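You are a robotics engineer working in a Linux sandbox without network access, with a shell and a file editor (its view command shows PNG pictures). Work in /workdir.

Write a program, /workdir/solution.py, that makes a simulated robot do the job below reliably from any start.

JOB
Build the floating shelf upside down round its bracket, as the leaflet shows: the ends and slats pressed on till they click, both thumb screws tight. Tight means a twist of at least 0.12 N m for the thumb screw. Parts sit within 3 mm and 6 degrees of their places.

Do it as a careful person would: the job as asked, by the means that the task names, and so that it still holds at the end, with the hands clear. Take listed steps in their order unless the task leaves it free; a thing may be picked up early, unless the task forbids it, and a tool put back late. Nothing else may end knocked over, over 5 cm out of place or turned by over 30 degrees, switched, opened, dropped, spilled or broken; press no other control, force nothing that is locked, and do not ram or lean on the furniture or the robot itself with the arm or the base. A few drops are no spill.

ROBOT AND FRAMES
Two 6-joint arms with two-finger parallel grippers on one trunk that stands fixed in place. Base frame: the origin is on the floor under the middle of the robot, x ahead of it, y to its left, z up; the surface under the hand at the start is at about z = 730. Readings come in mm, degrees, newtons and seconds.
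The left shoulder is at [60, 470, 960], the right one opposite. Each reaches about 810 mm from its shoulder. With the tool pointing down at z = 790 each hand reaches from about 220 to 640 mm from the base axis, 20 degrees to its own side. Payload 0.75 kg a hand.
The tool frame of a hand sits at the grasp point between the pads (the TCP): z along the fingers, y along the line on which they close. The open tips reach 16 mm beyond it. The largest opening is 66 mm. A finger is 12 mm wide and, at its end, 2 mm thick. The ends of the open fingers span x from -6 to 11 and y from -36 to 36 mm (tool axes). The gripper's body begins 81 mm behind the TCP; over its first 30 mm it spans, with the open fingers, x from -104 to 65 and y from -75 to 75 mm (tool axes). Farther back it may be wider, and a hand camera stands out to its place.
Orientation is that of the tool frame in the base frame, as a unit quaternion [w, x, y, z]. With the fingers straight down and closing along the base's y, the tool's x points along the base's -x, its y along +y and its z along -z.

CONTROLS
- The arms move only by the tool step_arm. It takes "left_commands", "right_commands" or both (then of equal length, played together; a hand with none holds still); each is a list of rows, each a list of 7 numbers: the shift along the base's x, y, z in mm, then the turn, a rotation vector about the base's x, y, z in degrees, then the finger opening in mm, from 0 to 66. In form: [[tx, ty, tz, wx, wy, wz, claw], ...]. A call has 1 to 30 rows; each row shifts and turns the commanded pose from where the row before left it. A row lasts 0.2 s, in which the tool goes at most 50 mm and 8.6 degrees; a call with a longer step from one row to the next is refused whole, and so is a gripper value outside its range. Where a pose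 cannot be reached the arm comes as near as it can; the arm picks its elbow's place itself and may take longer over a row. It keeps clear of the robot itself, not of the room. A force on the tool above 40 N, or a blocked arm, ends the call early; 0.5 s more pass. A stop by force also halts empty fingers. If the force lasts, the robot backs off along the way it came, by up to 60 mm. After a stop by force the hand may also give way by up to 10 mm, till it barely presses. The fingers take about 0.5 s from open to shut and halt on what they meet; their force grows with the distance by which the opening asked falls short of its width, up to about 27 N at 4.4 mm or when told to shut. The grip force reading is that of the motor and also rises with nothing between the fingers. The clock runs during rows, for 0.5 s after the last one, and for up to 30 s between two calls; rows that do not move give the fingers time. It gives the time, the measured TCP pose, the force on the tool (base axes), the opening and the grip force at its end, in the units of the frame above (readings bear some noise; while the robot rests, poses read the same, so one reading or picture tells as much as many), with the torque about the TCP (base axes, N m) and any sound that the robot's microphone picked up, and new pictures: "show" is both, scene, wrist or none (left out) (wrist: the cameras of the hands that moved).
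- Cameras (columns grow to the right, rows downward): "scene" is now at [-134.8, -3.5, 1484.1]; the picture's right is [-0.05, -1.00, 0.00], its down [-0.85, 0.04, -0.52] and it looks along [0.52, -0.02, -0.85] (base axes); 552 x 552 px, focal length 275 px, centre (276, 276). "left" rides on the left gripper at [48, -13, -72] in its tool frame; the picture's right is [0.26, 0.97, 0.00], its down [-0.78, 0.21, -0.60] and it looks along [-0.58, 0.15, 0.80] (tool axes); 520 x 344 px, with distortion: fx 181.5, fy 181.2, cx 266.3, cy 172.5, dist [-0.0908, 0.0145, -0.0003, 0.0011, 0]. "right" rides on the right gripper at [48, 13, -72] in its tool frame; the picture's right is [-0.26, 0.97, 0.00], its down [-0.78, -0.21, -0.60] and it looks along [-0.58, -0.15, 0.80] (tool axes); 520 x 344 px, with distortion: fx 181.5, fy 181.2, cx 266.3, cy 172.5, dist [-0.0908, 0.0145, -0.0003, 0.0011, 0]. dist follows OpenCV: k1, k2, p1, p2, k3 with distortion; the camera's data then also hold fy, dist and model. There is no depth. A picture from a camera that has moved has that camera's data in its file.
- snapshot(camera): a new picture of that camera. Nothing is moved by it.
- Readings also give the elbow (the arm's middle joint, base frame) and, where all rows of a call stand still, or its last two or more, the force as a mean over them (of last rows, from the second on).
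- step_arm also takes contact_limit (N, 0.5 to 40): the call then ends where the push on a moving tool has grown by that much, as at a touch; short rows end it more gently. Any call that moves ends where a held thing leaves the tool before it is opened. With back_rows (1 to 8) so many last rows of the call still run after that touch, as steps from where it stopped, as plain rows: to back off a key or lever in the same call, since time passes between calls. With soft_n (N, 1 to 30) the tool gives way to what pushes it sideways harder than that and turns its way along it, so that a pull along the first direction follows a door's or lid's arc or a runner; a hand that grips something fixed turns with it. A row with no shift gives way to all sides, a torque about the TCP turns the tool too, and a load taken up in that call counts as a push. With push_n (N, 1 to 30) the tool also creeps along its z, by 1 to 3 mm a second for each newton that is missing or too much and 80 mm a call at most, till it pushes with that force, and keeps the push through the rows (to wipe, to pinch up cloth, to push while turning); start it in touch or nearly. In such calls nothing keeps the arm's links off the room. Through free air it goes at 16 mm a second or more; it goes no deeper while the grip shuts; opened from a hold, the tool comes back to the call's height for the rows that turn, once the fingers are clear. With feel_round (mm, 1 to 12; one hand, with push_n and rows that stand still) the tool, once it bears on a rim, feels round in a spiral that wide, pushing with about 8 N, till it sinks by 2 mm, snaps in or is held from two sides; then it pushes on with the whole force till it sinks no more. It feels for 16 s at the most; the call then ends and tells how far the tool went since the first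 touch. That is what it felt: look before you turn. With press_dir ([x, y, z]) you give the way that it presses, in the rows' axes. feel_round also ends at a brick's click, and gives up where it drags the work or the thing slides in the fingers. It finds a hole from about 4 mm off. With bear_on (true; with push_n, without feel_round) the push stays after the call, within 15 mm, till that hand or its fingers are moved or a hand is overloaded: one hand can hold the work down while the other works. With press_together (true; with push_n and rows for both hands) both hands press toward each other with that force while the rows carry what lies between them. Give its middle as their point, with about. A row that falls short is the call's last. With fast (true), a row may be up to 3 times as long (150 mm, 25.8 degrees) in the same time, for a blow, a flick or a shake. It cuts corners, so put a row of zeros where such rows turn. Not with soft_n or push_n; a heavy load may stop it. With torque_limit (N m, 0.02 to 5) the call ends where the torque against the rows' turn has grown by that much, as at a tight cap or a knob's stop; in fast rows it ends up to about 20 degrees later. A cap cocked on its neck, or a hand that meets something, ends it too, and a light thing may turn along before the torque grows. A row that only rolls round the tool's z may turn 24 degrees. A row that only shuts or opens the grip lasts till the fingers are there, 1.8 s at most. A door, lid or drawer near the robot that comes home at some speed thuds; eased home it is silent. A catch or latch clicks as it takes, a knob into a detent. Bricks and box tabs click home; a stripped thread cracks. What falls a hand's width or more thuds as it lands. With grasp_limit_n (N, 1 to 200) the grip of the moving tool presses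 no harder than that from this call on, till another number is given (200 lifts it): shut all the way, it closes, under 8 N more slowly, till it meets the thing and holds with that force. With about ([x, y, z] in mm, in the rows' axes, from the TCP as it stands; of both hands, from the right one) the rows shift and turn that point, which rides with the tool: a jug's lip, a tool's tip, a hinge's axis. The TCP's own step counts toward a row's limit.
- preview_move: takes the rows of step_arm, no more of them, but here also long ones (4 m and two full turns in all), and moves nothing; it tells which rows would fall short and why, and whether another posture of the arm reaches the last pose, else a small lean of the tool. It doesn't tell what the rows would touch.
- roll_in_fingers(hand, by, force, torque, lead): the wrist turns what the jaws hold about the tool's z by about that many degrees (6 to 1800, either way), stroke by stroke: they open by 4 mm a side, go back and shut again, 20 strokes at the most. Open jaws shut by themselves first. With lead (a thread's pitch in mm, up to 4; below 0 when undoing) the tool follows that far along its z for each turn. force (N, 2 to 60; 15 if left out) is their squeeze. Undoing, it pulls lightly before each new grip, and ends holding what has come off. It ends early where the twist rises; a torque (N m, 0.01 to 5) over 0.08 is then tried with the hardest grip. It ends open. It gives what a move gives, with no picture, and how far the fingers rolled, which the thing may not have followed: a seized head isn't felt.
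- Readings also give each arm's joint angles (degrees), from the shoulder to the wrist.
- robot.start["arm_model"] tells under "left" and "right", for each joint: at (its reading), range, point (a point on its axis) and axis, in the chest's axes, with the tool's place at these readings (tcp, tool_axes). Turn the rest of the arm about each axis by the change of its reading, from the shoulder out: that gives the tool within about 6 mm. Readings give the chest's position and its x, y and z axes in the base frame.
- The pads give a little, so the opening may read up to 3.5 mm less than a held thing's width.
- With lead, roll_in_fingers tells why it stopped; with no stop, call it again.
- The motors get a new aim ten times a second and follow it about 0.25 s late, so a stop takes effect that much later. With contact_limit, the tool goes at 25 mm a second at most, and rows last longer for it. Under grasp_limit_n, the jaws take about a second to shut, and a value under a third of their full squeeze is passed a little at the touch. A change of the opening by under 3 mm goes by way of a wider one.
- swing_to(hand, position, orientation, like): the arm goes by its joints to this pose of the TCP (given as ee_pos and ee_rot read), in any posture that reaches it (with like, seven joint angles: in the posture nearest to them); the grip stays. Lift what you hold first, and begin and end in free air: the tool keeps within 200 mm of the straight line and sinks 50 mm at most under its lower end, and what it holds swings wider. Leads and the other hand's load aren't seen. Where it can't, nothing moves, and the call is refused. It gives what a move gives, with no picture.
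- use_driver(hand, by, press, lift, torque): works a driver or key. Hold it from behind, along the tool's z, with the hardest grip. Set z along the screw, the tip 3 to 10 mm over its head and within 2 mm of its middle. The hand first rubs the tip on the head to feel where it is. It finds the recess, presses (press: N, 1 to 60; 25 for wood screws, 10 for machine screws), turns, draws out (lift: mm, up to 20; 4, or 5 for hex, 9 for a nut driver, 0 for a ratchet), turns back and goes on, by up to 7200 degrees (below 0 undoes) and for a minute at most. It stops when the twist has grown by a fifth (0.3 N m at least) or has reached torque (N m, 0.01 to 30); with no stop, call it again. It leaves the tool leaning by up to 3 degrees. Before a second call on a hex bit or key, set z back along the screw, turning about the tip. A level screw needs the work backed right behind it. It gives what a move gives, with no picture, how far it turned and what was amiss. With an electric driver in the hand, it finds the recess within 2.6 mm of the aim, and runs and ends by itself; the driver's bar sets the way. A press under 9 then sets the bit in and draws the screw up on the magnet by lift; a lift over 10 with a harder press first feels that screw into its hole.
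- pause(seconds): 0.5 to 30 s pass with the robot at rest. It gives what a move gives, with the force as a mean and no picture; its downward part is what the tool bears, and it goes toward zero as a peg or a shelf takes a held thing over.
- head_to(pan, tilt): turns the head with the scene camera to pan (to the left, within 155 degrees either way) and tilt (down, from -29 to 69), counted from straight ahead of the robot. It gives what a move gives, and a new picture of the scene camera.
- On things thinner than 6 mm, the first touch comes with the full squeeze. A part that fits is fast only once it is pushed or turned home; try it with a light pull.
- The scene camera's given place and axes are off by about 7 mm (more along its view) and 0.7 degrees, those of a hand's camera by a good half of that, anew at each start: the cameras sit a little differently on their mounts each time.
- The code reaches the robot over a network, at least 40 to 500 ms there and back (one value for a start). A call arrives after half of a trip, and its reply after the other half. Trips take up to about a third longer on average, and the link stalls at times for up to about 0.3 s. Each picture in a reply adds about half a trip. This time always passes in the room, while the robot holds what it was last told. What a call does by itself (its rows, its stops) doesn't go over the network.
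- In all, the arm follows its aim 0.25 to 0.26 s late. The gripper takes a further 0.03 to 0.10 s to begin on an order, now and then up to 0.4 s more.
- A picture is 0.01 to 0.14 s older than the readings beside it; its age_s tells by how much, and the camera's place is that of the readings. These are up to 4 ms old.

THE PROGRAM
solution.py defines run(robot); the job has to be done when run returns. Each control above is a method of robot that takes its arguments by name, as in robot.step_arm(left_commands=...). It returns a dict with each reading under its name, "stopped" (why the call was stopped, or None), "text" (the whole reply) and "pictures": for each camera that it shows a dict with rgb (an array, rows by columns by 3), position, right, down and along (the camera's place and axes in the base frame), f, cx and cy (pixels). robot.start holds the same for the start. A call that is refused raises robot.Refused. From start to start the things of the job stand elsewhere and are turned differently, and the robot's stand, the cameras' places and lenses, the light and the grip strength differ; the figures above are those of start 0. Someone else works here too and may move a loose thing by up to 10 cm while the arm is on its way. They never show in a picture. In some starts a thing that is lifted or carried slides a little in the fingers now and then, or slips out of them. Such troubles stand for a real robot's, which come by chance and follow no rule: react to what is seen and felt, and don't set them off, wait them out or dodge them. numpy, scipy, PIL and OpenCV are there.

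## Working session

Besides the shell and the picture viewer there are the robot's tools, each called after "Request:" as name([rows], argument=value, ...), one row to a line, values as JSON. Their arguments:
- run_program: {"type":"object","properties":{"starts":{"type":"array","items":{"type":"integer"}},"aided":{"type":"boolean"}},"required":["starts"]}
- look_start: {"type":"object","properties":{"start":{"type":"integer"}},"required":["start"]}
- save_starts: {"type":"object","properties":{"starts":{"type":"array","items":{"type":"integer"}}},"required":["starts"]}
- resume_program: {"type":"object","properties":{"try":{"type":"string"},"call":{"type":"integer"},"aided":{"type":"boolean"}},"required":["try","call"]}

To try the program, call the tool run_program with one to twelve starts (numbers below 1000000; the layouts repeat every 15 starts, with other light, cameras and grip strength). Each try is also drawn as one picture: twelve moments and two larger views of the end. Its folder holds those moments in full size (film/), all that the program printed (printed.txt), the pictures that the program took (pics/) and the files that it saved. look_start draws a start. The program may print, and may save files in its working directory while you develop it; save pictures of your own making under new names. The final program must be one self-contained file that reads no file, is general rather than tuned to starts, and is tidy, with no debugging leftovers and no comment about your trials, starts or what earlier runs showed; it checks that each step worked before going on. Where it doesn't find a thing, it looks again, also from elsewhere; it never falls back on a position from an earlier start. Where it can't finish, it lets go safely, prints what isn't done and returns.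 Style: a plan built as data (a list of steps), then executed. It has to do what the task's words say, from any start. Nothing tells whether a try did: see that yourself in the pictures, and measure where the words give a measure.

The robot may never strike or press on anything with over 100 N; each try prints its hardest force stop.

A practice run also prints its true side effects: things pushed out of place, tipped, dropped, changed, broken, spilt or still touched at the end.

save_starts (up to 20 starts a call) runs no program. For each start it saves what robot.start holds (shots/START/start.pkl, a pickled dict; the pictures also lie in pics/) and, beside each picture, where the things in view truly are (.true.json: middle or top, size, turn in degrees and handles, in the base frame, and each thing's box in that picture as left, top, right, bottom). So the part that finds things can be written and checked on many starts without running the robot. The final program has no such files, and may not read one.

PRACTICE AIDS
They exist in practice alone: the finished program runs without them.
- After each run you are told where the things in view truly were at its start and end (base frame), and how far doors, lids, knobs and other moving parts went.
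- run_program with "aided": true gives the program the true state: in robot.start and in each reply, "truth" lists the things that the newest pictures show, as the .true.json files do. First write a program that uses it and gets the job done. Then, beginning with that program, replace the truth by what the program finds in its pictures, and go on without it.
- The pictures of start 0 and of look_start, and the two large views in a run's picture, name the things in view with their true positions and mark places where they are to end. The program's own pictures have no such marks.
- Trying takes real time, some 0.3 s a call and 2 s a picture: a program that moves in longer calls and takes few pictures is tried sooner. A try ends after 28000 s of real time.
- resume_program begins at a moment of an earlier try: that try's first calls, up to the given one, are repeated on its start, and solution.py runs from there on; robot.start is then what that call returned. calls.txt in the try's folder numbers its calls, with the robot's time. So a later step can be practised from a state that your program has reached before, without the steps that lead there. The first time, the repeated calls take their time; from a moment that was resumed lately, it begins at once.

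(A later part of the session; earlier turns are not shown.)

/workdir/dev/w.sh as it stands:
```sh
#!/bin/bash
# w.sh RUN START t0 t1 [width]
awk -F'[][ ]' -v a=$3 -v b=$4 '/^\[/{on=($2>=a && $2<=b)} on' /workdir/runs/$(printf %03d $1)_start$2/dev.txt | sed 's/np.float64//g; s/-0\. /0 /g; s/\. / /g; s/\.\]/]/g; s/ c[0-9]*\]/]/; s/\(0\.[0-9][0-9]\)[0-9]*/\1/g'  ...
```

```bash
cd /workdir; dev/w.sh 46 3003 905 1240 170 | grep -v ' look '; grep -h ' depth ' runs/04[3-6]*/dev.txt | sed 's/np.float64//' | awk '{print $5}' | tr -d '(),' | sort -n | awk '{a[NR]=$1} END{print NR, a[1],a[int(NR*.002)+1],a[int(NR*.01)],a[int(NR*.03)],a[int(NR*.1)],a[int(NR*.5)]}'
```

```text
[909] FINAL thumb screw [-0.1 0.06 2.01 1.16 -0.25 -0] high 2.24 ((0.73), 51)
[909] STEP tighten the right thumb screw
[922] depth 13.68 ((0.83), 41) s(464,-133,789)y-155t0 p(497,-23,763)y-90t0
[925] depth 13.54 ((0.78), 48) s(464,-133,789)y-155t0 p(497,-23,763)y-90t0
[930] grip [0.93 0.11 -0.05 0.06 0.34 -0.13]
[936] stroke False 159.18 [0.03 -0.18 0.03] 21.10
[941] depth 14.48 ((0.73), 51) s(465,-134,788)y-114t0 p(498,-24,763)y-90t0
[945] grip [1.16 0.02 0.01 0.18 0.14 -0.14]
[950]  >> step_arm heard: pop
[950] stroke False 159.29 [0.04 0.01 0.08] 21.20
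[959] depth 14.70 ((0.64), 50) s(466,-134,788)y-74t0 p(498,-24,763)y-90t0
[959] grip [0.48 0.3 1.14 0.31 0.12 0.33]
[970] depth 14.74 ((0.65), 49) s(465,-134,789)y-115t0 p(497,-24,763)y-90t0
[970] grip [0.91 1.24 0.76 0.34 0.07 0.4]
[982] depth 14.49 ((0.63), 50) s(465,-133,790)y-156t0 p(497,-24,763)y-90t0
[985] grip [0.32 1.09 0.41 -0.2 0.04 0.19]
[990]  >> step_arm heard: snap
[995] TROUBLE tighten the right thumb screw the thumb screw did not get tight 
[1004] STEP make sure of the panel's place
[1016] confirm [0.19 0.21 0.22 0.26 0.25 0.57 0.57 0.24 0.2 0.21 0.18 0.16 0.14]
[1016] STEP press the drilled slat till it clicks
[1030] press 5 [-2.16 -0.81 1.26] s(521,-24,784)y-90t0 s(465,-23,784)y-90t0 p(497,-24,763)y-90t0
[1031] press 9 [-1.35 -0.61 0.87] s(521,-24,784)y-90t0 s(465,-23,784)y-90t0 p(497,-24,763)y-90t0
[1032] press 14 [-1.24 -0.71 0.77] s(521,-24,784)y-90t0 s(465,-23,784)y-90t0 p(497,-24,763)y-90t0
[1033] press 20 [-1.14 -0.71 0.77] s(521,-24,784)y-90t0 s(465,-23,784)y-90t0 p(497,-24,763)y-90t0
[1053] press 5 [-1.22 1.16 0.65] s(521,-24,784)y-90t0 s(465,-23,784)y-90t0 p(497,-24,763)y-90t0
[1054] press 9 [-0.91 1.05 0.27] s(521,-24,784)y-90t0 s(465,-23,784)y-90t0 p(497,-24,763)y-90t0
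[1055] press 14 [-0.91 1.05 0.17] s(521,-24,784)y-90t0 s(465,-23,784)y-90t0 p(497,-24,763)y-90t0
[1056] press 20 [-0.81 1.06 -0.04] s(521,-24,784)y-90t0 s(465,-23,784)y-90t0 p(497,-24,763)y-90t0
[1079] located drilled slat [-0.36 -0.28 0.35 -0.22 0.12 179.97] ((0.74), 554) d(465,-23,784)y-90t0
[1083] rub (150, 0, 6) [-0.68 -0.69 -0] [0.68 -1.55 -0.73 0.57 0.09 0.35] s(521,-24,784)y-90t0 s(465,-23,784)y-90t0 p(497,-24,763)y-90t0
[1089] press 4 [-2.25 -1.68 5.27] s(521,-24,784)y-90t0 s(465,-23,784)y-90t0 p(497,-24,763)y-90t0
[1091] press 4 [-2.34 -2.17 1.63] s(521,-24,784)y-90t0 s(465,-23,784)y-90t0 p(497,-24,763)y-90t0
[1093] press 4 [-1.84 -1.68 1.44] s(521,-24,784)y-90t0 s(465,-23,784)y-90t0 p(497,-24,763)y-90t0
[1096] press 4 [-0.36 -0.87 1.52] s(521,-24,784)y-90t0 s(465,-23,784)y-90t0 p(497,-24,763)y-90t0
[1097] press 5 [-0.25 -0.97 1.52] s(521,-24,784)y-90t0 s(465,-23,784)y-90t0 p(497,-24,763)y-90t0
[1098] press 9 [-0.06 -0.97 1.41] s(521,-24,784)y-90t0 s(465,-23,784)y-90t0 p(497,-24,763)y-90t0
[1099] press 14 [-0.06 -0.97 1.41] s(521,-24,784)y-90t0 s(465,-23,784)y-90t0 p(497,-24,763)y-90t0
[1101] press 20 [0.05 -1.07 1.31] s(521,-24,784)y-90t0 s(465,-23,784)y-90t0 p(497,-24,763)y-90t0
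[1116] located drilled slat [-1.29 0.75 0.13 0.32 -1.71 -179.54] ((0.66), 599) d(465,-23,784)y-90t0
[1128] rub (-150, 0, 6) [-0.64 -0.74 0] [0.71 0.69 1.64 0.74 0.13 0.48] s(521,-24,784)y-90t0 s(465,-23,784)y-90t0 p(497,-23,763)y-90t0
[1134] press 4 [-2.39 0.39 1.59] s(521,-24,784)y-90t0 s(465,-23,784)y-90t0 p(497,-23,763)y-90t0
[1136] press 4 [-1.17 -0.18 1.18] s(521,-24,784)y-90t0 s(465,-23,784)y-90t0 p(497,-24,763)y-90t0
[1138] press 4 [-1.06 -0.27 1.27] s(521,-24,784)y-90t0 s(465,-23,784)y-90t0 p(497,-24,763)y-90t0
[1141] press 4 [0.25 -0.46 1.27] s(521,-24,784)y-91t0 s(465,-24,784)y-91t0 p(497,-24,763)y-91t0
[1142] press 5 [0.46 -0.55 1.16] s(521,-24,784)y-91t0 s(465,-24,784)y-91t0 p(497,-24,763)y-91t0
[1143] press 9 [0.27 -0.53 1.12] s(521,-24,784)y-91t0 s(465,-24,784)y-91t0 p(497,-24,763)y-91t0
[1144] press 14 [0.27 -0.53 1.02] s(521,-24,784)y-91t0 s(465,-24,784)y-91t0 p(497,-24,763)y-91t0
[1146] press 20 [0.27 -0.63 0.92] s(521,-24,784)y-91t0 s(465,-24,784)y-91t0 p(497,-24,763)y-91t0
[1168] located drilled slat [-0.37 0.03 0.89 0.05 -1.64 -179.75] ((0.69), 562) d(465,-24,784)y-91t0
[1175] rub (150, 0, 6) [0.91 -0.47 0] [0.41 1.69 1.7 1.48 0.64 -0.25] s(521,-24,784)y-91t0 s(465,-24,784)y-91t0 p(497,-24,763)y-91t0
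[1180] press 4 [-1.92 -1.83 4.23] s(521,-24,784)y-91t0 s(465,-24,784)y-91t0 p(497,-24,763)y-91t0
[1182] press 4 [-1.53 -1.72 0.82] s(521,-24,784)y-91t0 s(465,-24,784)y-91t0 p(497,-24,763)y-91t0
[1184] press 4 [0.86 0.08 0.85] s(521,-24,784)y-91t0 s(465,-24,784)y-91t0 p(497,-24,763)y-91t0
[1187] press 4 [0.35 -1.11 0.92] s(521,-25,784)y-91t0 s(465,-24,784)y-91t0 p(497,-24,763)y-91t0
[1188] press 5 [0.35 -1.22 0.83] s(521,-25,784)y-91t0 s(465,-24,784)y-91t0 p(497,-24,763)y-91t0
[1189] press 9 [0.35 -1.22 0.93] s(521,-25,784)y-91t0 s(465,-24,784)y-91t0 p(497,-24,763)y-91t0
[1191] press 14 [0.46 -1.32 0.83] s(521,-25,784)y-91t0 s(465,-24,784)y-91t0 p(497,-24,763)y-91t0
[1192] press 20 [0.46 -1.32 0.83] s(521,-25,784)y-91t0 s(465,-24,784)y-91t0 p(497,-24,763)y-91t0
[1205] located drilled slat [-0.45 -0.45 0.92 0.35 -2.67 -179.92] ((0.70), 580) d(465,-24,784)y-91t0
[1215] rub (-150, 0, 6) [-0.34 -0.61 0] [0.59 0.73 1.44 1.3 0.09 0.36] s(521,-25,784)y-91t0 s(465,-24,784)y-91t0 p(497,-24,763)y-91t0
[1221] press 4 [-3.3 0.78 2.2] s(521,-25,784)y-91t0 s(465,-24,784)y-91t0 p(497,-24,763)y-91t0
[1222] press 4 [-2.59 0.61 0.99] s(521,-25,784)y-91t0 s(465,-24,784)y-91t0 p(497,-24,763)y-91t0
[1225] press 4 [0.26 -0.62 0.85] s(522,-26,784)y-91t0 s(466,-24,784)y-91t0 p(498,-25,763)y-91t0
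[1227] press 4 [1.82 -2.34 1.16] s(522,-27,784)y-92t0 s(466,-25,784)y-92t0 p(498,-26,763)y-92t0
[1228] press 5 [1.55 -2.02 1.11] s(522,-27,784)y-92t0 s(466,-25,784)y-92t0 p(498,-26,763)y-92t0
[1229] press 9 [1.46 -2.03 1.22] s(522,-27,784)y-92t0 s(466,-25,784)y-92t0 p(498,-26,763)y-92t0
[1231] press 14 [1.36 -2.22 1.01] s(522,-27,784)y-92t0 s(466,-25,784)y-92t0 p(498,-26,763)y-92t0
[1232] press 20 [1.07 -2.2 0.39] s(522,-26,784)y-92t0 s(466,-25,784)y-92t0 p(498,-26,763)y-92t0
[1236] STEP push the bracket flush
822 0.004565835123746436 0.005404536793178381 0.02989727741775901 0.11469926209321808 0.5223293446745632 0.7258937473188897
```

```bash
cd /workdir && cp -r src src_046 && wc -l src/* && cat dev/build.py dev/ed.py && cat src/m_plan.py
```

```text
   122 src/a_math.py
   126 src/b_shapes.py
    52 src/c_parts.py
   245 src/d_vision.py
    61 src/e_kinematics.py
   192 src/f_arm.py
   204 src/g_scene.py
   338 src/h_planning.py
   418 src/i1_finding.py
   163 src/i2_looking.py
   250 src/j_handling.py
   483 src/k_seating.py
   256 src/m_plan.py
  2910 total
import glob,sys
# build.py [upto-letter] [extra files]: concatenates src into solution.py
up=sys.argv[1] if len(sys.argv)>1 else 'z'
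t=''.join(open(f).read().rstrip('\n')+'\n\n\n' for f in sorted(glob.glob('/workdir/src/*.py')) if f.split('/')[-1][0]<=up)+''.join(open(f).read().rstrip('\n')+'\n\n\n' for f in sys.argv[2:])
open('/workdir/solution.py','w').write(t.rstrip('\n')+'\n'); compile(t,'solution.py','exec'); print(t.count('\n'),'lines')
def ed(f,*pairs):
    f='/workdir/src/'+f if '/' not in f else f
    import glob
    f=glob.glob(f+'*')[0]; t=open(f).read()
    for a,b in zip(pairs[::2],pairs[1::2]):
        assert t.count(a)==1,(t.count(a),a)
        t=t.replace(a,b)
    open(f,'w').write(t)
def fn(f,name,new,end=None):
    "replaces a top-level def/class or (indented) method by name"
    import glob,re
    f=glob.glob('/workdir/src/'+f+'*')[0]; t=open(f).read()
    m=list(re.finditer(r'^( *)(def|class) %s\b'%name,t,re.M)); assert len(m)==1,(name,len(m)); m=m[0]
    e=re.compile(r'\n\n+ {0,%d}\S'%len(m[1])).search(t,m.end())
    while e and len(m[1])==0 and t[e.start():e.end()].count('\n')<3: e=re.compile(r'\n\n+\S').search(t,e.end())
    open(f,'w').write(t[:m.start()]+new.strip('\n')+(t[e.start():] if e else '\n'))
# ---------------------------------------------------------------- the plan

PANEL_X, TRIES = 16.0, 8
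PRESSES = {END: [((0, 0, 32), 0)]}
PRESSES.update({shape: [((x, 0, 6), rub) for rub in (0, 3, 5) for x in (150, -150)] for shape in SLATS})


def reach_cost(bench, place):
    """How hard the work is for the arms with the panel in a pose."""
    total, bush_costs = 0, []
    for step in PLAN:
        if step.act is fit:
            part = next(part for part in bench.kit if part.name == step.name)
            costs = np.array([Stop(bench, part, place @ seat, True).costs for seat in alike(part.shape, step.seat)])
            costs += [grasp.cost for grasp in GRASPS[part.shape]]
            if step.how is seat_slat:
                costs += Stop(bench, part, part.pose).costs
            total += min(costs.min(), 40)
            bush_costs += [costs.min((0, 2)).sum()] * (part.shape is SCREW)
    return total + min(bush_costs) + winding_cost(bench, place) + min(winding_cost(bench, place @ shift(12)), 6)


def winding_cost(bench, place):
    """The strain of holding the tool straight over each thumb screw, with the panel in a pose."""
    tools = [np.array(alike(SCREW, place @ bush @ shift(z=20) @ DOWN)) for bush in BUSHES.values()]
    return sum(min(strain(arm, each).min() for arm in bench.arms) for each in tools)


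def lane_to(bench, target, part):
    """What must be free of a part for the panel to slide to a pose, and for the hands to work there."""
    margin = {END: 16, SCREW: 16, RIB: 4, SPAR: 4}.get(part.shape, 1)
    return [Body(PANEL.surround(margin), [Link(between(bench.panel.pose, target, share))]) for share in (0.1, 0.5, 1)]


def panel_target(bench):
    """Where on the board the panel is best reached, with the fewest things in its way."""
    options = [bench.board.pose @ shift(PANEL_X, y) for y in range(-30, 61, 5)]
    costs = [reach_cost(bench, place) + 1.5 * sum(in_zone(part, lane_to(bench, place, part)) for part in bench.loose())
             for place in options]
    say('targets', np.round(costs, 1))
    return options[np.argmin(costs)]


def perched(bench):
    """The thumb screws that hang on the edge of their block, from where they may fall and roll out of reach."""
    necks = {part: carry(inverse(bench.block.pose) @ part.pose, [18 * Z]) for part in bench.loose("thumb screw")}
    return [part for part, neck in necks.items()
            if tilt(part.pose) < 30 and BLOCK.clearance(neck)[0] < 9 and norm((neck - BLOCK_HOLES)[:, :2]).min() > 6]


def secure_screw(bench, _):
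    if not (leg := way_out(bench, perched(bench)[0], [])):
        raise Trouble("there is no other place for the thumb screw")
    move(bench, leg)


def screws_are_safe(bench, step):
    return bench.tries[step.what] > 1 or not perched(bench)


def panel_is_sure(bench, _):
    return not (bench.knocked and bench.panel.found)


def panel_is_near(bench, step):
    if bench.target is None:
        return False
    begun = any(part.seat is not None for part in bench.kit)
    miss = gap(bench.target, bench.panel.pose)
    if (begun and bench.tries[step.what] > 2) or any(part.shape in SLATS and part.seat is not None for part in bench.kit):
        return True
    return norm(miss[:2]) < 9 + 9 * begun and abs(miss[5]) < 4 + 4 * begun and winding_cost(bench, bench.panel.pose) < np.inf


def bring_panel(bench, _):
    if bench.target is None:
        bench.target = panel_target(bench)
    for part in bench.loose():
        clear(bench, lane_to(bench, bench.target, part), [part])
    drag(bench, bench.target)


def lies_in(bench, part, seat):
    """Whether a part lies in a seat, or a slat or the bracket near enough to be slid there."""
    if part.shape is BRACKET:
        misses = carry(inverse(bench.panel.pose @ seat) @ part.pose, TIPS) - TIPS
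        return ((misses > (MOUTH + 3, -8, -8)) & (misses < 8)).all()
    misses = carry(part.pose, part.shape.corners) - carry(seat_for(bench, part, seat), part.shape.corners)
    slack = 7 if part.shape in SLATS else 2.5
    return not part.misfit and norm(misses[:, :2]).max() < slack and abs(misses[:, 2]).max() < slack + 1


def settle(bench, part, seat):
    """Takes a part to be in a seat. One that has yet to click or to be lined up stays as it was seen."""
    unsure = part.shape in (*PRESSES, BRACKET) and not part.fast
    part.put(part.pose if unsure else seat_for(bench, part, seat), bench.panel)
    part.seat = seat


def fit(bench, step):
    """Brings a part to its seat and seats it, unless it lies there already. What has clicked stays."""
    part = next((part for part in bench.loose(step.name) if lies_in(bench, part, step.seat)), None)
    if part is None:
        job = Seating(bench, *fetch(bench, step.name, step.seat, step.lift))
        part = job.part
        try:
            step.how(job)
        finally:
            if job.clicked and part.shape in PRESSES:
                part.fast = True
                settle(bench, part, step.seat)
                if job.arm.held:
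                    let_go(bench, job.arm, bench.panel)
    settle(bench, part, step.seat)


def press_home(bench, step):
    """Presses on a part till it clicks, or is found to have clicked before."""
    part = bench.part_in(step.seat)
    clicked = any(press(bench, part, *way) for way in PRESSES[part.shape])
    part.fast = clicked or bench.clicks > len(bench.clicked)
    if not part.fast:
        locate(bench, part, (6, 1.5, 3, 2))
        part.seat, part.misfit = None, True
        raise Trouble(f"the {part.name} did not click")
    settle(bench, part, step.seat)


def line_up(bench, _):
    bench.bracket.fast = lined_up(bench)
    if not bench.bracket.fast:
        slide_again(bench)


def needs_no_lining_up(bench, step):
    return bench.bracket.fast or bench.tries[step.what] > 3 or bench.drilled.on is bench.panel


def push_bracket(bench, _):
    """Under its slat the bracket is hardly seen, so one that may have been pushed out is pushed back."""
    for y in ARMS:
        push_flush(bench, y)
    bench.bracket.fast = True


def needs_no_push(bench, step):
    return bench.bracket.fast or bench.tries[step.what] > 1


def is_fitted(bench, step):
    return bench.part_in(step.seat) is not None


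def is_fast(bench, step):
    return is_fitted(bench, step) and bench.part_in(step.seat).fast


Step = collections.namedtuple("Step", "what act done name seat how lift", defaults=(None, None, None, 0.0))
ACROSS = turn(Z, 90)
END_SEATS = {"right": shift(-4, DOWELS[0], 10), "left": shift(-4, DOWELS[1], 10)}
SLAT_SEATS = {"plain slat": shift(24, 0, 42) @ ACROSS, "drilled slat": shift(-32, 0, 42) @ ACROSS}
BRACKET_SEAT = shift(-9.6, 0, 10.3)
BUSHES = {"right": shift(-32, ARMS[0], 48), "left": shift(-32, ARMS[1], 48)}
PLAN = [
    Step("find the board and the panel", lambda bench, _: get_bearings(bench), lambda bench, _: bench.surveyed),
    Step("make sure of the panel's place", lambda bench, _: confirm_panel(bench), panel_is_sure),
    Step("find the parts", lambda bench, _: find_missing(bench), lambda bench, _: not bench.missing()),
    Step("stand the thumb screws safely", secure_screw, screws_are_safe),
    Step("slide the panel within reach of both hands", bring_panel, panel_is_near),
    *[Step(f"set the {side} rib in its groove", fit, is_fitted, "rib", shift(-4, y, 5), seat_rib)
      for side, y in zip(("right", "middle", "left"), GROOVES)],
    Step("set the spar across the ribs", fit, is_fitted, "spar", shift(-4, 0, 10) @ ACROSS, seat_spar),
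    *[step for side, seat in END_SEATS.items() for step in (
        Step(f"set the {side} end on its dowels", fit, is_fitted, "end", seat, seat_end),
        Step(f"press the {side} end till it clicks", press_home, is_fast, "end", seat))],
    Step("slide the bracket through the spar", fit, is_fitted, "bracket", BRACKET_SEAT, seat_bracket),
    Step("line the bracket up", line_up, needs_no_lining_up, "bracket", BRACKET_SEAT),
    *[step for name, seat in SLAT_SEATS.items() for step in (
        Step(f"set the {name} on its dowels", fit, is_fitted, name, seat, seat_slat, 7.0),
        Step(f"press the {name} till it clicks", press_home, is_fast, name, seat))],
    Step("push the bracket flush", push_bracket, needs_no_push),
    *[step for side, seat in BUSHES.items() for step in (
        Step(f"put the {side} thumb screw in", fit, is_fitted, "thumb screw", seat, seat_screw, -THREAD_START),
        Step(f"tighten the {side} thumb screw", tighten, is_fast, "thumb screw", seat))],
]


def free_hand(bench, arm):
    """Gets a hand empty and clear after some trouble. A part that it still holds is put back."""
    part = arm.held
    arm.send([], rest=3)
    if part and not holds(arm, part.grasp.width):
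        arm.held = None
        part.lose()
    if arm.held and part is not bench.panel and part.refuge is not None:
        refuge, part.refuge = part.refuge, None
        if arm.pose[2, 3] < BOARD_Z + 100:
            lift(bench, arm)
        put_down(bench, arm, refuge)
    elif arm.pose[2, 3] < BOARD_Z + 90 or arm.held:
        let_go(bench, arm)


def recover(bench):
    """Frees the hands. One that has come up to the other's part draws back first."""
    for arm in sorted(bench.arms, key=lambda arm: arm.held is not None):
        for _ in range(3):
            try:
                if not arm.held and norm((arm.pose - arm.other.pose)[:3, 3]) < 2 * STAND_OFF:
                    arm.grip(arm.width + 16)
                    arm.glide(arm.pose @ shift(z=-STAND_OFF / 2), 8)
                    park(bench, arm)
                free_hand(bench, arm)
                arm.opening = FULL_OPENING
                park(bench, arm)
                arm.pin_command()
                break
            except Exception as trouble:
                print("While freeing a hand:", trouble)
                say('TROUBLE2', trouble, '' if isinstance(trouble, Trouble) else traceback.format_exc())


def next_step(bench):
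    for part in bench.unsteady():
        if part.absences > 1:
            say('ABSENT', part.name)
            part.lose()
            bench.knocked = True
    return next((step for step in PLAN if not step.done(bench, step)), None)


def run(robot):
    bench = Bench(robot)
    tries = bench.tries
    for _ in range(4 * len(PLAN)):
        step, bench.leg = next_step(bench), None
        if step is None or tries[step.what] == TRIES:
            break
        say('STEP', step.what)
        try:
            step.act(bench, step)
            tries[step.what] = 0 if step.done(bench, step) else tries[step.what] + 1
        except Exception as trouble:
            print(f"Could not {step.what}: {trouble}")
            say('TROUBLE', step.what, trouble, '' if isinstance(trouble, Trouble) else traceback.format_exc())
            tries[step.what] += 1
            bench.failed_legs += [bench.leg] if bench.leg else []
            bench.knocked |= bench.leg is not None or step.seat is not None
            recover(bench)
    for arm in bench.arms:
        try:
            park(bench, arm)
        except Trouble as trouble:
            print("While clearing the hands:", trouble)
    undone = [step.what for step in PLAN if not step.done(bench, step)]
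    print("Not done: " + "; ".join(undone) if undone else "The shelf is built, and both thumb screws are tight.")
```

```bash
cd /workdir && cat src/k_seating.py
```

```text
# ---------------------------------------------------------------- seating parts on the panel

MOUTH, TIPS = -50.4, np.array([(50, y, 16) for y in ARMS])


class Seating:
    """Moves a held part near its seat on the panel, or on another base.

    Offsets are in the seat's axes, with x and y counted away from the arm's shoulder. Dips are the
    angles by which the far end and the far side of the part hang low.
    """

    def __init__(self, bench, arm, seat, base=None):
        self.bench, self.arm, self.part, self.seat, self.clicks = bench, arm, arm.held, seat, bench.clicks
        self.base = base or bench.panel
        way = outward(arm, self.place) @ self.place[:3, :3]
        self.signs, self.out = np.where(way < -1e-3, -1, 1), abs(way)
        self.signs[2] = 1
        self.side = np.cross(Z, self.out)

    @property
    def place(self):
        return self.base.pose @ self.seat

    @property
    def offset(self):
        return gap(self.place, self.part.pose)[:3] * self.signs

    @property
    def clicked(self):
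        return self.bench.clicks > self.clicks

    def tool(self, offset, dips=(0, 0)):
        angles = -self.signs[1] * dips[1], self.signs[0] * dips[0], 0
        return tool_for(self.arm, self.place @ twist(np.r_[self.signs * offset, angles]))

    def check(self, size=1.3):
        if self.base is self.bench.panel:
            return self.bench.check(self.arm, self.base, size)
        return self.bench.look(self.arm, {self.base: self.base.level_spread(2, 0.7)})

    def arrive(self, tool, doubt=1.3):
        travel(self.bench, self.arm, tool, 10)
        check_grip(self.part, self.check(doubt))

    def hover(self, offset, dips=(0, 0), above=32, doubt=1.3):
        """Comes down to an offset, with looks on the way. The doubt is that about the base's place."""
        slope = Z - 0.2 * self.out
        self.arrive(self.tool(offset + above * slope, dips), doubt)
        for height in (16, 7):
            self.arm.glide(self.tool(offset + height * slope, dips), 4)
            self.check(doubt)
        self.arm.glide(self.tool(offset, dips), 4)
        say('hover', offset, self.offset)

    def bear(self, spots, force, dips=(0, 0)):
        """Passes over some spots while bearing down. Tells how far the part sank."""
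        height = self.offset[2]
        self.arm.through([self.tool(np.r_[spot[:2], height], dips) for spot in spots],
                         push=load(self.arm, -force * Z, self.part.pose[:3, 3]))
        say(' bear', spots[-1][:2], force, (gap(self.place, self.part.pose) * np.r_[self.signs, 1, 1, 1]).round(1), tru(self.arm, self.part.name[:4]))
        return height - self.offset[2]

    def sweep(self, rim, dips, way, dither, back=2.2):
        """Creeps along a way with a low corner bearing on the rim, and levels the part as it sinks in."""
        along, share, sunk = -back, 1.0, self.bear([-back * way] * 3, 3, dips)
        for _ in range(20):
            inside = self.offset[2] < rim - 2.2
            share = max(0.0, share - 0.34 * inside)
            step = 0.8 * (sunk < 1 or share > 0)
            spots = [(along + step * k / 6) * way + np.sin(k * np.pi / 3) * dither for k in range(1, 7)]
            along, sunk = along + step, self.bear(spots, 3 + 1.5 * inside, np.multiply(dips, share))
            if self.clicked or along > 5 or (share == 0 and sunk < 1 and self.offset[2] < 2.5):
                break

    def leave(self, force=1.0, dips=(0, 0)):
        """Eases the load and lets go. Gives how far the part's corners are then from their places."""
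        if force:
            self.bear([self.offset] * 2, force, dips)
        let_go(self.bench, self.arm, self.base)
        self.part.fast = self.clicked
        return self.inspect()

    def inspect(self, spread=None):
        """Looks for the part in its seat, and gives how far its corners are from their places."""
        part = self.part
        left = part.link.value
        part.put(self.place, self.base)
        self.check()
        view = self.bench.look(self.arm, {part: spread or (0.8, 0.4, 2, 0.3, 100 / part.shape.high[0], 0.3)})
        if part.shape in SLATS and not part.fast:
            self.bench.refit(view, part, part.level_spread(4, 1.2, 2, 1.2))
        misses = carry(part.link.value, part.shape.corners) - carry(self.seat, part.shape.corners)
        say('FINAL', part.name, gap(self.seat, part.link.value), 'high', misses[:, 2].max(), agreement([view], part))
        if agreement([view], part)[0] < 0.48 and not part.fast:
            part.link.value = left
            part.lose()
            raise Trouble(f"the {part.name} is not seen in its place")
        return misses


def lowest(part, dips):
    """How far a part's low corner hangs under the middle of its foot."""
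    return np.radians(dips) @ part.shape.high[:2]


def seat_for(bench, part, seat):
    """The pose in a seat that is nearest to a part's own. A screw keeps its depth."""
    seat = min(alike(part.shape, bench.panel.pose @ seat), key=lambda each: norm(gap(each, part.pose)[3:]))
    return seat @ shift(z=gap(seat, part.pose)[2].clip(-22, -10) * (part.shape is SCREW))


def easiest(bench, tools):
    """The arm that takes one of some poses on the panel most easily, and that pose."""
    costs = np.array([strain(arm, bench.panel.pose @ tools) + 30 * (1 + tools[:, 2, 2]) for arm in bench.arms])
    side, index = np.unravel_index(costs.argmin(), costs.shape)
    return bench.arms[side], tools[index]


def come_over(bench, arm, tool):
    """Brings an empty hand above a pose on the panel, and looks at the panel from there."""
    park(bench, arm.other)
    travel(bench, arm, moved(bench.panel.pose @ tool, 40 * Z), 8)
    bench.check(arm, bench.panel)


def draw_off(bench, arm):
    arm.glide(moved(arm.pose, 45 * Z), 6)
    arm.grip(FULL_OPENING)
    bench.check(arm, bench.panel)


def push_flush(bench, y):
    """Pushes one side of the bracket's plate flush with the panel's edge, with shut fingers from outside."""
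    tools = np.array([turn(Y, -lean) @ turn(Z, way) @ DOWN for way in range(0, 360, 15) for lean in (28, 36)])
    tips = hand_points(0)[hand_points(0)[:, 2] > 16]
    for tool in tools:
        tool[:3, 3] = (PANEL.low[0], y, 26) - max(carry(tool, tips), key=lambda tip: tip[0])
    arm, tool = easiest(bench, tools)
    come_over(bench, arm, shift(-18) @ tool)
    arm.grip(0)
    arm.glide(bench.panel.pose @ shift(-14) @ tool, 5)
    bench.check(arm, bench.panel, 0.4)
    for x in (-8, 0, -18):
        arm.glide(bench.panel.pose @ shift(x) @ tool, 1.5, rest=1)
        say('flush', x, gap(bench.panel.pose @ tool, arm.pose), tru(arm, 'bracket', 'panel'))
    draw_off(bench, arm)


def press(bench, part, spot, rub):
    """Presses on a spot of a part with shut fingers, and tells whether a click was heard.

    With rub, the spot is first slid to its place and round it that far, for a hole to find its dowel.
    """
    panel, clicks = bench.panel, bench.clicks
    point = carry(inverse(panel.pose) @ seat_for(bench, part, part.seat), spot)
    tools = np.array([shift(*point) @ turn(Z, way) @ turn(Y, lean) @ DOWN @ shift(-3.5, 0, -16.3)
                      for way in range(0, 360, 15) for lean in (0, 10, -10, 20, -20)])
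    (arm, tool), strokes = easiest(bench, tools), [(np.zeros((3, 3)), force) for force in (5, 9, 14, 20)]
    if rub:
        locate(bench, part, (6, 1.5, 3, 2))
    come_over(bench, arm, tool)
    if rub:
        bench.refit(bench.look(arm, {part: part.level_spread(3, 0.8, 2, 0.6)}), part, (8, 2, 2, 0.6, 0.6, 0.8))
        aside = (carry(part.pose, spot) - carry(panel.pose, point)) * (1, 1, 0)
        strokes[:0] = [(spots, 4) for spots in ([aside] * 3, np.linspace(aside, -0.2 * aside, 6),
                                                ring(0, 0, 0, rub / 2, 8), ring(0, 0, 0, rub, 10))]
        say('rub', spot, aside, gap(seat_for(bench, part, part.seat), part.pose), tru(arm, 'slat', 'panel'))
    tool = panel.pose @ tool
    arm.grip(0)
    arm.glide(moved(tool, strokes[0][0][0] + (8 if rub else 4) * Z), 4)
    for spots, force in strokes:
        if bench.clicks == clicks:
            arm.through([moved(tool, each + Z * (arm.pose - tool)[2, 3]) for each in spots],
                        push=load(arm, -force * Z, carry(panel.pose, point)))
            say('press', force, (arm.pose - tool)[:3, 3], tru(arm, 'slat', 'panel'))
    arm.through([arm.pose] * 2)
    draw_off(bench, arm)
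    return bench.clicks > clicks


def seat_rib(job):
    rim = 5 + lowest(job.part, (3, 3))
    job.hover((rim + 3) * Z - 2.8 * job.out, (3, 3))
    job.sweep(rim, (3, 3), job.out, 2.5 * job.side)
    job.bear([job.offset + 1.0 * X] * 3, 5)
    job.part.misfit = job.leave()[:, 2].max() > 3
    if job.part.misfit:
        raise Trouble("the rib rides on the rim of its groove")


def seat_spar(job):
    """Pecks till the spar's notches take the ribs, then slides it along them into theirs.

    It is never slid lengthwise while it bears on the ribs, for that would roll them over.
    """
    job.hover(np.array([0, -5, 35.0]))
    for tried, x in enumerate(np.resize([0, 0.7, -0.7, 0, 1.4, -1.4, 0.4, 2.1, -2.1], 27)):
        if tried:
            job.arm.glide(job.tool((x, -5, 42)), 4)
            if tried % 3 == 0:
                job.check()
            job.arm.glide(job.tool((x, -5, 35)), 3)
        stalls = 0
        while stalls < 2 and job.offset[2] > 25:
            stalls += job.bear([(x, -5)] * 2, 2.5 + stalls) < 1
        if job.offset[2] <= 25:
            break
    else:
        raise Trouble("the spar's notches did not take the ribs")
    for _ in range(8):
        if job.offset[2] < 15.5 or job.bear([(0, -4.5)] * 2, 4, (0, 2)) < 1:
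            break
    job.sweep(14, (0, 2), Y, 0.8 * Y, 3.5)
    job.bear([(0, job.offset[1])] * 3, 6)
    if job.offset[2] > 6:
        raise Trouble("the ribs' notches did not take the spar")
    job.leave()


def seat_end(job):
    rim = 6 + lowest(job.part, (1, 2))
    job.hover((rim + 3) * Z - 2.8 * job.out, (1, 2), 40)
    job.sweep(rim, (1, 2), job.out, 2.5 * job.side)
    job.bear([job.offset] * 3, 8)
    if not job.clicked and job.offset[2] > 4:
        raise Trouble("the end did not find its dowels")
    job.leave()


class Threading:
    """Moves the held bracket by the tips of its arms. The first is the one that the hand's camera sees."""

    def __init__(self, job):
        self.job, self.arm = job, job.arm
        self.tips = TIPS[np.argsort(TIPS[:, 1] * job.part.grasp.pose[1, 0])]

    @property
    def reach(self):
        """How far each tip is past the mouth of its window."""
        return carry(inverse(self.job.place) @ self.job.part.pose, self.tips)[:, 0] - 50 - MOUTH

    def tool(self, depth, y=0.0, z=0.0, lag=0.0, rise=0.0):
        """Has the first tip so deep in its window, and the second behind and above it.

        Both tips point a little down, so an upper corner leads and is caught by a window that it passes.
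        """
        swing = np.degrees([rise, 0, lag]) / (self.tips[1] - self.tips[0])[1] + np.interp(depth, (10, 20), (4, 2.5)) * Y
        first = self.tips[0] + (MOUTH + depth, y * np.sign(self.tips[0, 1]), z - 0.03 * max(depth, 0))
        return tool_for(self.arm, self.job.place @ pose(rotation_of(swing), first) @ shift(*-self.tips[0]))

    def rub(self, start, end, count):
        """Goes from one set of the tool's measures to another, wagging from side to side."""
        for depth, y, *rest in np.linspace(start, end, count):
            self.arm.through([self.tool(depth, y + side, *rest) for side in (0.7, -0.7, 0)], push=np.zeros(6))

    def goes_in(self, tip, least, tool):
        self.arm.glide(tool, 1.5, push=np.zeros(6))
        self.job.check(2.5)
        say('bracket', tip, self.reach, gap(self.job.place, self.job.part.pose), tru(self.arm, 'bracket', 'panel'))
        return self.reach[tip] > least

    def first_tip(self, y):
        """Rubs the first tip up the spar's face. Tells whether it has found its window."""
        for depth, z in ((-9, 4), (-4, -3)):
            self.arm.glide(self.tool(depth, y - 2, z, 9, 2), 3)
            self.job.check()
        self.rub((1, y - 2, -3, 9, 2), (5, y + 1.2, 2, 9, 2), 9)
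        return self.goes_in(0, 4, self.tool(8, y, 0, 9, 2))

    def second_tip(self, y, sweep):
        """Rubs the second tip up the spar's face, while the first stays in its window."""
        self.arm.glide(self.tool(9, y, 0, 10, -sweep), 2, push=np.zeros(6))
        self.rub((10, y, 0, 6, -sweep), (10, y, 0, 3, sweep - 1), 2 * sweep + 1)
        return self.goes_in(1, 5.5, self.tool(13, y, 0, 3))

    def slides_home(self):
        for x in [x for x in (-25, -17, -9, -3) if x > self.job.offset[0]] + [0] * 4:
            if x or abs(self.reach + MOUTH).max() > 0.9:
                self.arm.glide(self.tool(x - MOUTH), 2)
                self.job.check()
                say('slide', x, gap(self.job.place, self.job.part.pose), tru(self.arm, 'bracket', 'panel'))
            if self.reach.min() + MOUTH < x - 7:
                break
        return self.reach.min() + MOUTH > -3


def seat_bracket(job):
    """Feels for the spar's windows with one tip after the other, and slides the bracket in."""
    arm, bracket = job.arm, Threading(job)
    job.arrive(bracket.tool(-14, 0, 25, 9, 2))
    try:
        if not any(bracket.first_tip(y) and (bracket.second_tip(y, 5) or bracket.second_tip(-y, 7)) and bracket.slides_home()
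                   for y in (0, 1, -1, 0.5, 2, -2)):
            raise Trouble("the bracket's arms did not go through the windows")
    except Trouble:
        if holds(arm, job.part.grasp.width):
            arm.glide(bracket.tool(-12), 3)
        raise
    job.leave(0)


def lined_up(bench):
    """Looks the bracket over, and tells whether its holes will lie under the bushes."""
    bracket = bench.bracket
    locate(bench, bracket, (2.5, 0.7))
    return norm(carry(bracket.link.value, BRACKET_HOLES) - carry(bracket.seat, BRACKET_HOLES)).max() < 1.8


def slide_again(bench):
    """Takes the bracket where it lies in the spar's windows, and slides it to its seat."""
    bracket = bench.bracket
    leg = best_leg(Stop(bench, bracket, bracket.pose), Stop(bench, bracket, bench.panel.pose @ bracket.seat))
    if leg.arm is None:
        raise Trouble("no hand reaches the bracket")
    pick(bench, leg.arm, bracket, leg.grasp)
    job = Seating(bench, leg.arm, bracket.seat)
    bracket.seat = bracket.refuge = None
    job.check()
    Threading(job).slides_home()
    job.leave(0)
    bracket.seat = job.seat


def seat_slat(job):
    """Lowers a slat and rubs it round on its dowels. It would hide the shelf, so the first look is from aside."""
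    dips = (0, -3.5)
    job.arrive(job.tool((0, -45, 50), dips))
    job.hover(np.array([0, -0.5, 8.0]), dips, 40, 0.4)
    job.bear([(0, 0)] * 3, 2.5, dips)
    for radius in (1.2, 2.0, 2.8, 3.4, 1.0):
        if not job.clicked:
            job.bear((ring(0, 0, 0, radius, 8) - job.out) * (1, 0.65, 0), 3, dips)
    job.leave(2, dips)


def sink_screw(job, depth):
    """Feels for a hole with the screw's tip, in wider circles till it sinks, lowers it in and lets go."""
    arm, radii, radius = job.arm, iter((0.8, 1.5, 2.2, 2.9, 3.6, 4.3, 5, 3.2, 1.5)), 0
    job.hover(3 * Z, above=40)
    for _ in range(16):
        if job.bear(ring(0, 0, 0, radius, 6 + int(radius)), 1.5) < 0.8:
            radius = next(radii, None)
        if job.offset[2] < -4.5 or radius is None:
            break
    if job.offset[2] <= -2:
        arm.glide(job.tool(-8 * Z), 1.5)
        job.bench.look(arm)
    if job.offset[2] > -4.5:
        raise Trouble("the thumb screw did not find its hole")
    for z in (-13, -depth):
        arm.glide(job.tool(z * Z), 1.5)
    job.bear([(0, 0)] * 2, 1)
    let_go(job.bench, arm, job.base)
    job.seat = job.seat @ shift(z=-depth)
    job.inspect((0.3, 0.3, 3.5, 1, 1, 0))


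def seat_screw(job):
    sink_screw(job, THREAD_START + 2)


def stand_screw(bench, arm, hole, place):
    """Stands the held screw in a bush or in the block, turned as in a pose."""
    seat = hole.place @ turn(Z, heading(inverse(standing_in(hole)) @ place))
    sink_screw(Seating(bench, arm, seat, hole.base), min(hole.depth + 2, BLOCK_DEPTH - 1))


# ---------------------------------------------------------------- tightening

STROKE, KNOB_OPENING = 160.0, 42.0
TIGHT, WRUNG = 0.13, (0.21, 0.19, 0.16)


class Winder:
    """Turns a thumb screw that stands in its bush, stroke by stroke, with the fingers straight down."""

    def __init__(self, bench, screw):
        self.bench, self.screw = bench, screw
        tools = np.array(alike(SCREW, screw.pose @ shift(z=37.5) @ DOWN))
        self.arm = min(bench.arms, key=lambda arm: strain(arm, tools).min())

    @property
    def depth(self):
        return (self.screw.seat - self.screw.link.value)[2, 3]

    def tool(self, roll, aside=0.0):
        joints = self.arm.joints_for(self.screw.pose @ shift(z=37.5) @ DOWN)
        if np.isnan(joints).any():
            raise Trouble("no hand reaches the thumb screw")
        return self.arm.true_pose(np.r_[joints[:5], roll]) @ shift(-aside)

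    def approach(self):
        arm = self.arm
        park(self.bench, arm.other)
        travel(self.bench, arm, moved(self.tool(-STROKE), 35 * Z), 8)
        self.measure(2.5)
        arm.opening = KNOB_OPENING
        arm.glide(moved(self.tool(-STROKE), 8 * Z), 4)

    def measure(self, spread):
        self.bench.check(self.arm, self.bench.panel)
        view = self.bench.look(self.arm, {self.screw: (0, 0, spread, 0, 0, 0)})
        say('depth', self.depth, agreement([view], self.screw), tru(self.arm, 'screw', 'panel'))

    def grip(self, aside=0.0, within=1.5):
        """Shuts the fingers on the knob, which may lie aside of the axis, where it fills more of the pads."""
        arm = self.arm
        self.measure(1)
        tool = self.tool(arm.joints[5], aside)
        if arm.miss(tool, 0) > within + 0.5:
            arm.go(tool, within, 3, lever=0, tries=6)
            arm.relax()
        say('grip', gap(tool, arm.pose))
        arm.grip(0)
        if not holds(arm, 22.4):
            raise Trouble("the fingers missed the thumb screw")

    def stroke(self):
        """Turns the screw on, and tells whether the twist has risen to that of a tight screw."""
        arm = self.arm
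        self.grip()
        try:
            arm.roll_to(STROKE, 20 if self.depth < THREAD_END - 2 else 8, torque_limit=TIGHT)
            resists = False
        except Trouble:
            resists = "torque" in str(arm.reply["stopped"])
        say('stroke', resists, arm.joints[5], arm.torque, arm.width)
        arm.grip(KNOB_OPENING)
        arm.roll_to(-STROKE)
        return resists

    def restart(self):
        """Lifts a screw that has dropped past the start of its thread, and lowers it upright."""
        self.grip()
        for depth in (THREAD_START - 5, THREAD_START + 2):
            self.screw.link.value = self.screw.seat @ shift(z=-depth)
            self.arm.glide(self.tool(self.arm.joints[5]), 1.5, rest=1)
        self.arm.grip(KNOB_OPENING)
        self.arm.relax()
        self.measure(3)

    def unwind(self, strokes):
        for _ in range(strokes):
            self.arm.roll_to(STROKE)
            self.grip()
            self.arm.roll_to(-STROKE)
            self.arm.grip(KNOB_OPENING)

    def wring(self):
        """A stop by torque winds back, so the last turn runs on till the pads slip. Gives its twist."""
        arm = self.arm
        self.grip(3.5, 1.0)
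        arm.roll_to(arm.aim[5] + 20, 2)
        reached = abs(arm.torque[2]) * holds(arm, 22.4)
        say('finish', reached, arm.torque, arm.width)
        arm.grip(KNOB_OPENING)
        arm.roll_to(-STROKE)
        return reached


def tighten(bench, step):
    """Turns a thumb screw till it is tight. One that misses its hole lifts the slat off, and is turned back."""
    winder, idle, clicks = Winder(bench, bench.part_in(step.seat)), 0, bench.clicks
    winder.approach()
    if winder.depth > THREAD_END - 2 and not winder.screw.turned:
        winder.restart()
    for _ in range(20):
        winder.screw.turned = True
        if winder.stroke() and bench.clicks >= clicks:
            winder.measure(1)
            winder.screw.fast = winder.depth > THREAD_END - 2 and any(winder.wring() > least for least in WRUNG)
        idle = idle + 1 if winder.depth > THREAD_END - 1 else 0
        if winder.screw.fast or idle > 5 or bench.clicks < clicks:
            break
    if bench.clicks < clicks:
        winder.screw.fast = bench.drilled.fast = bench.bracket.fast = False
        winder.unwind(3)
    winder.arm.glide(moved(winder.arm.pose, 45 * Z), 6)
    winder.arm.grip(FULL_OPENING)
    if not winder.screw.fast:
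        winder.screw.turned = False
        raise Trouble("the thumb screw did not get tight")
```

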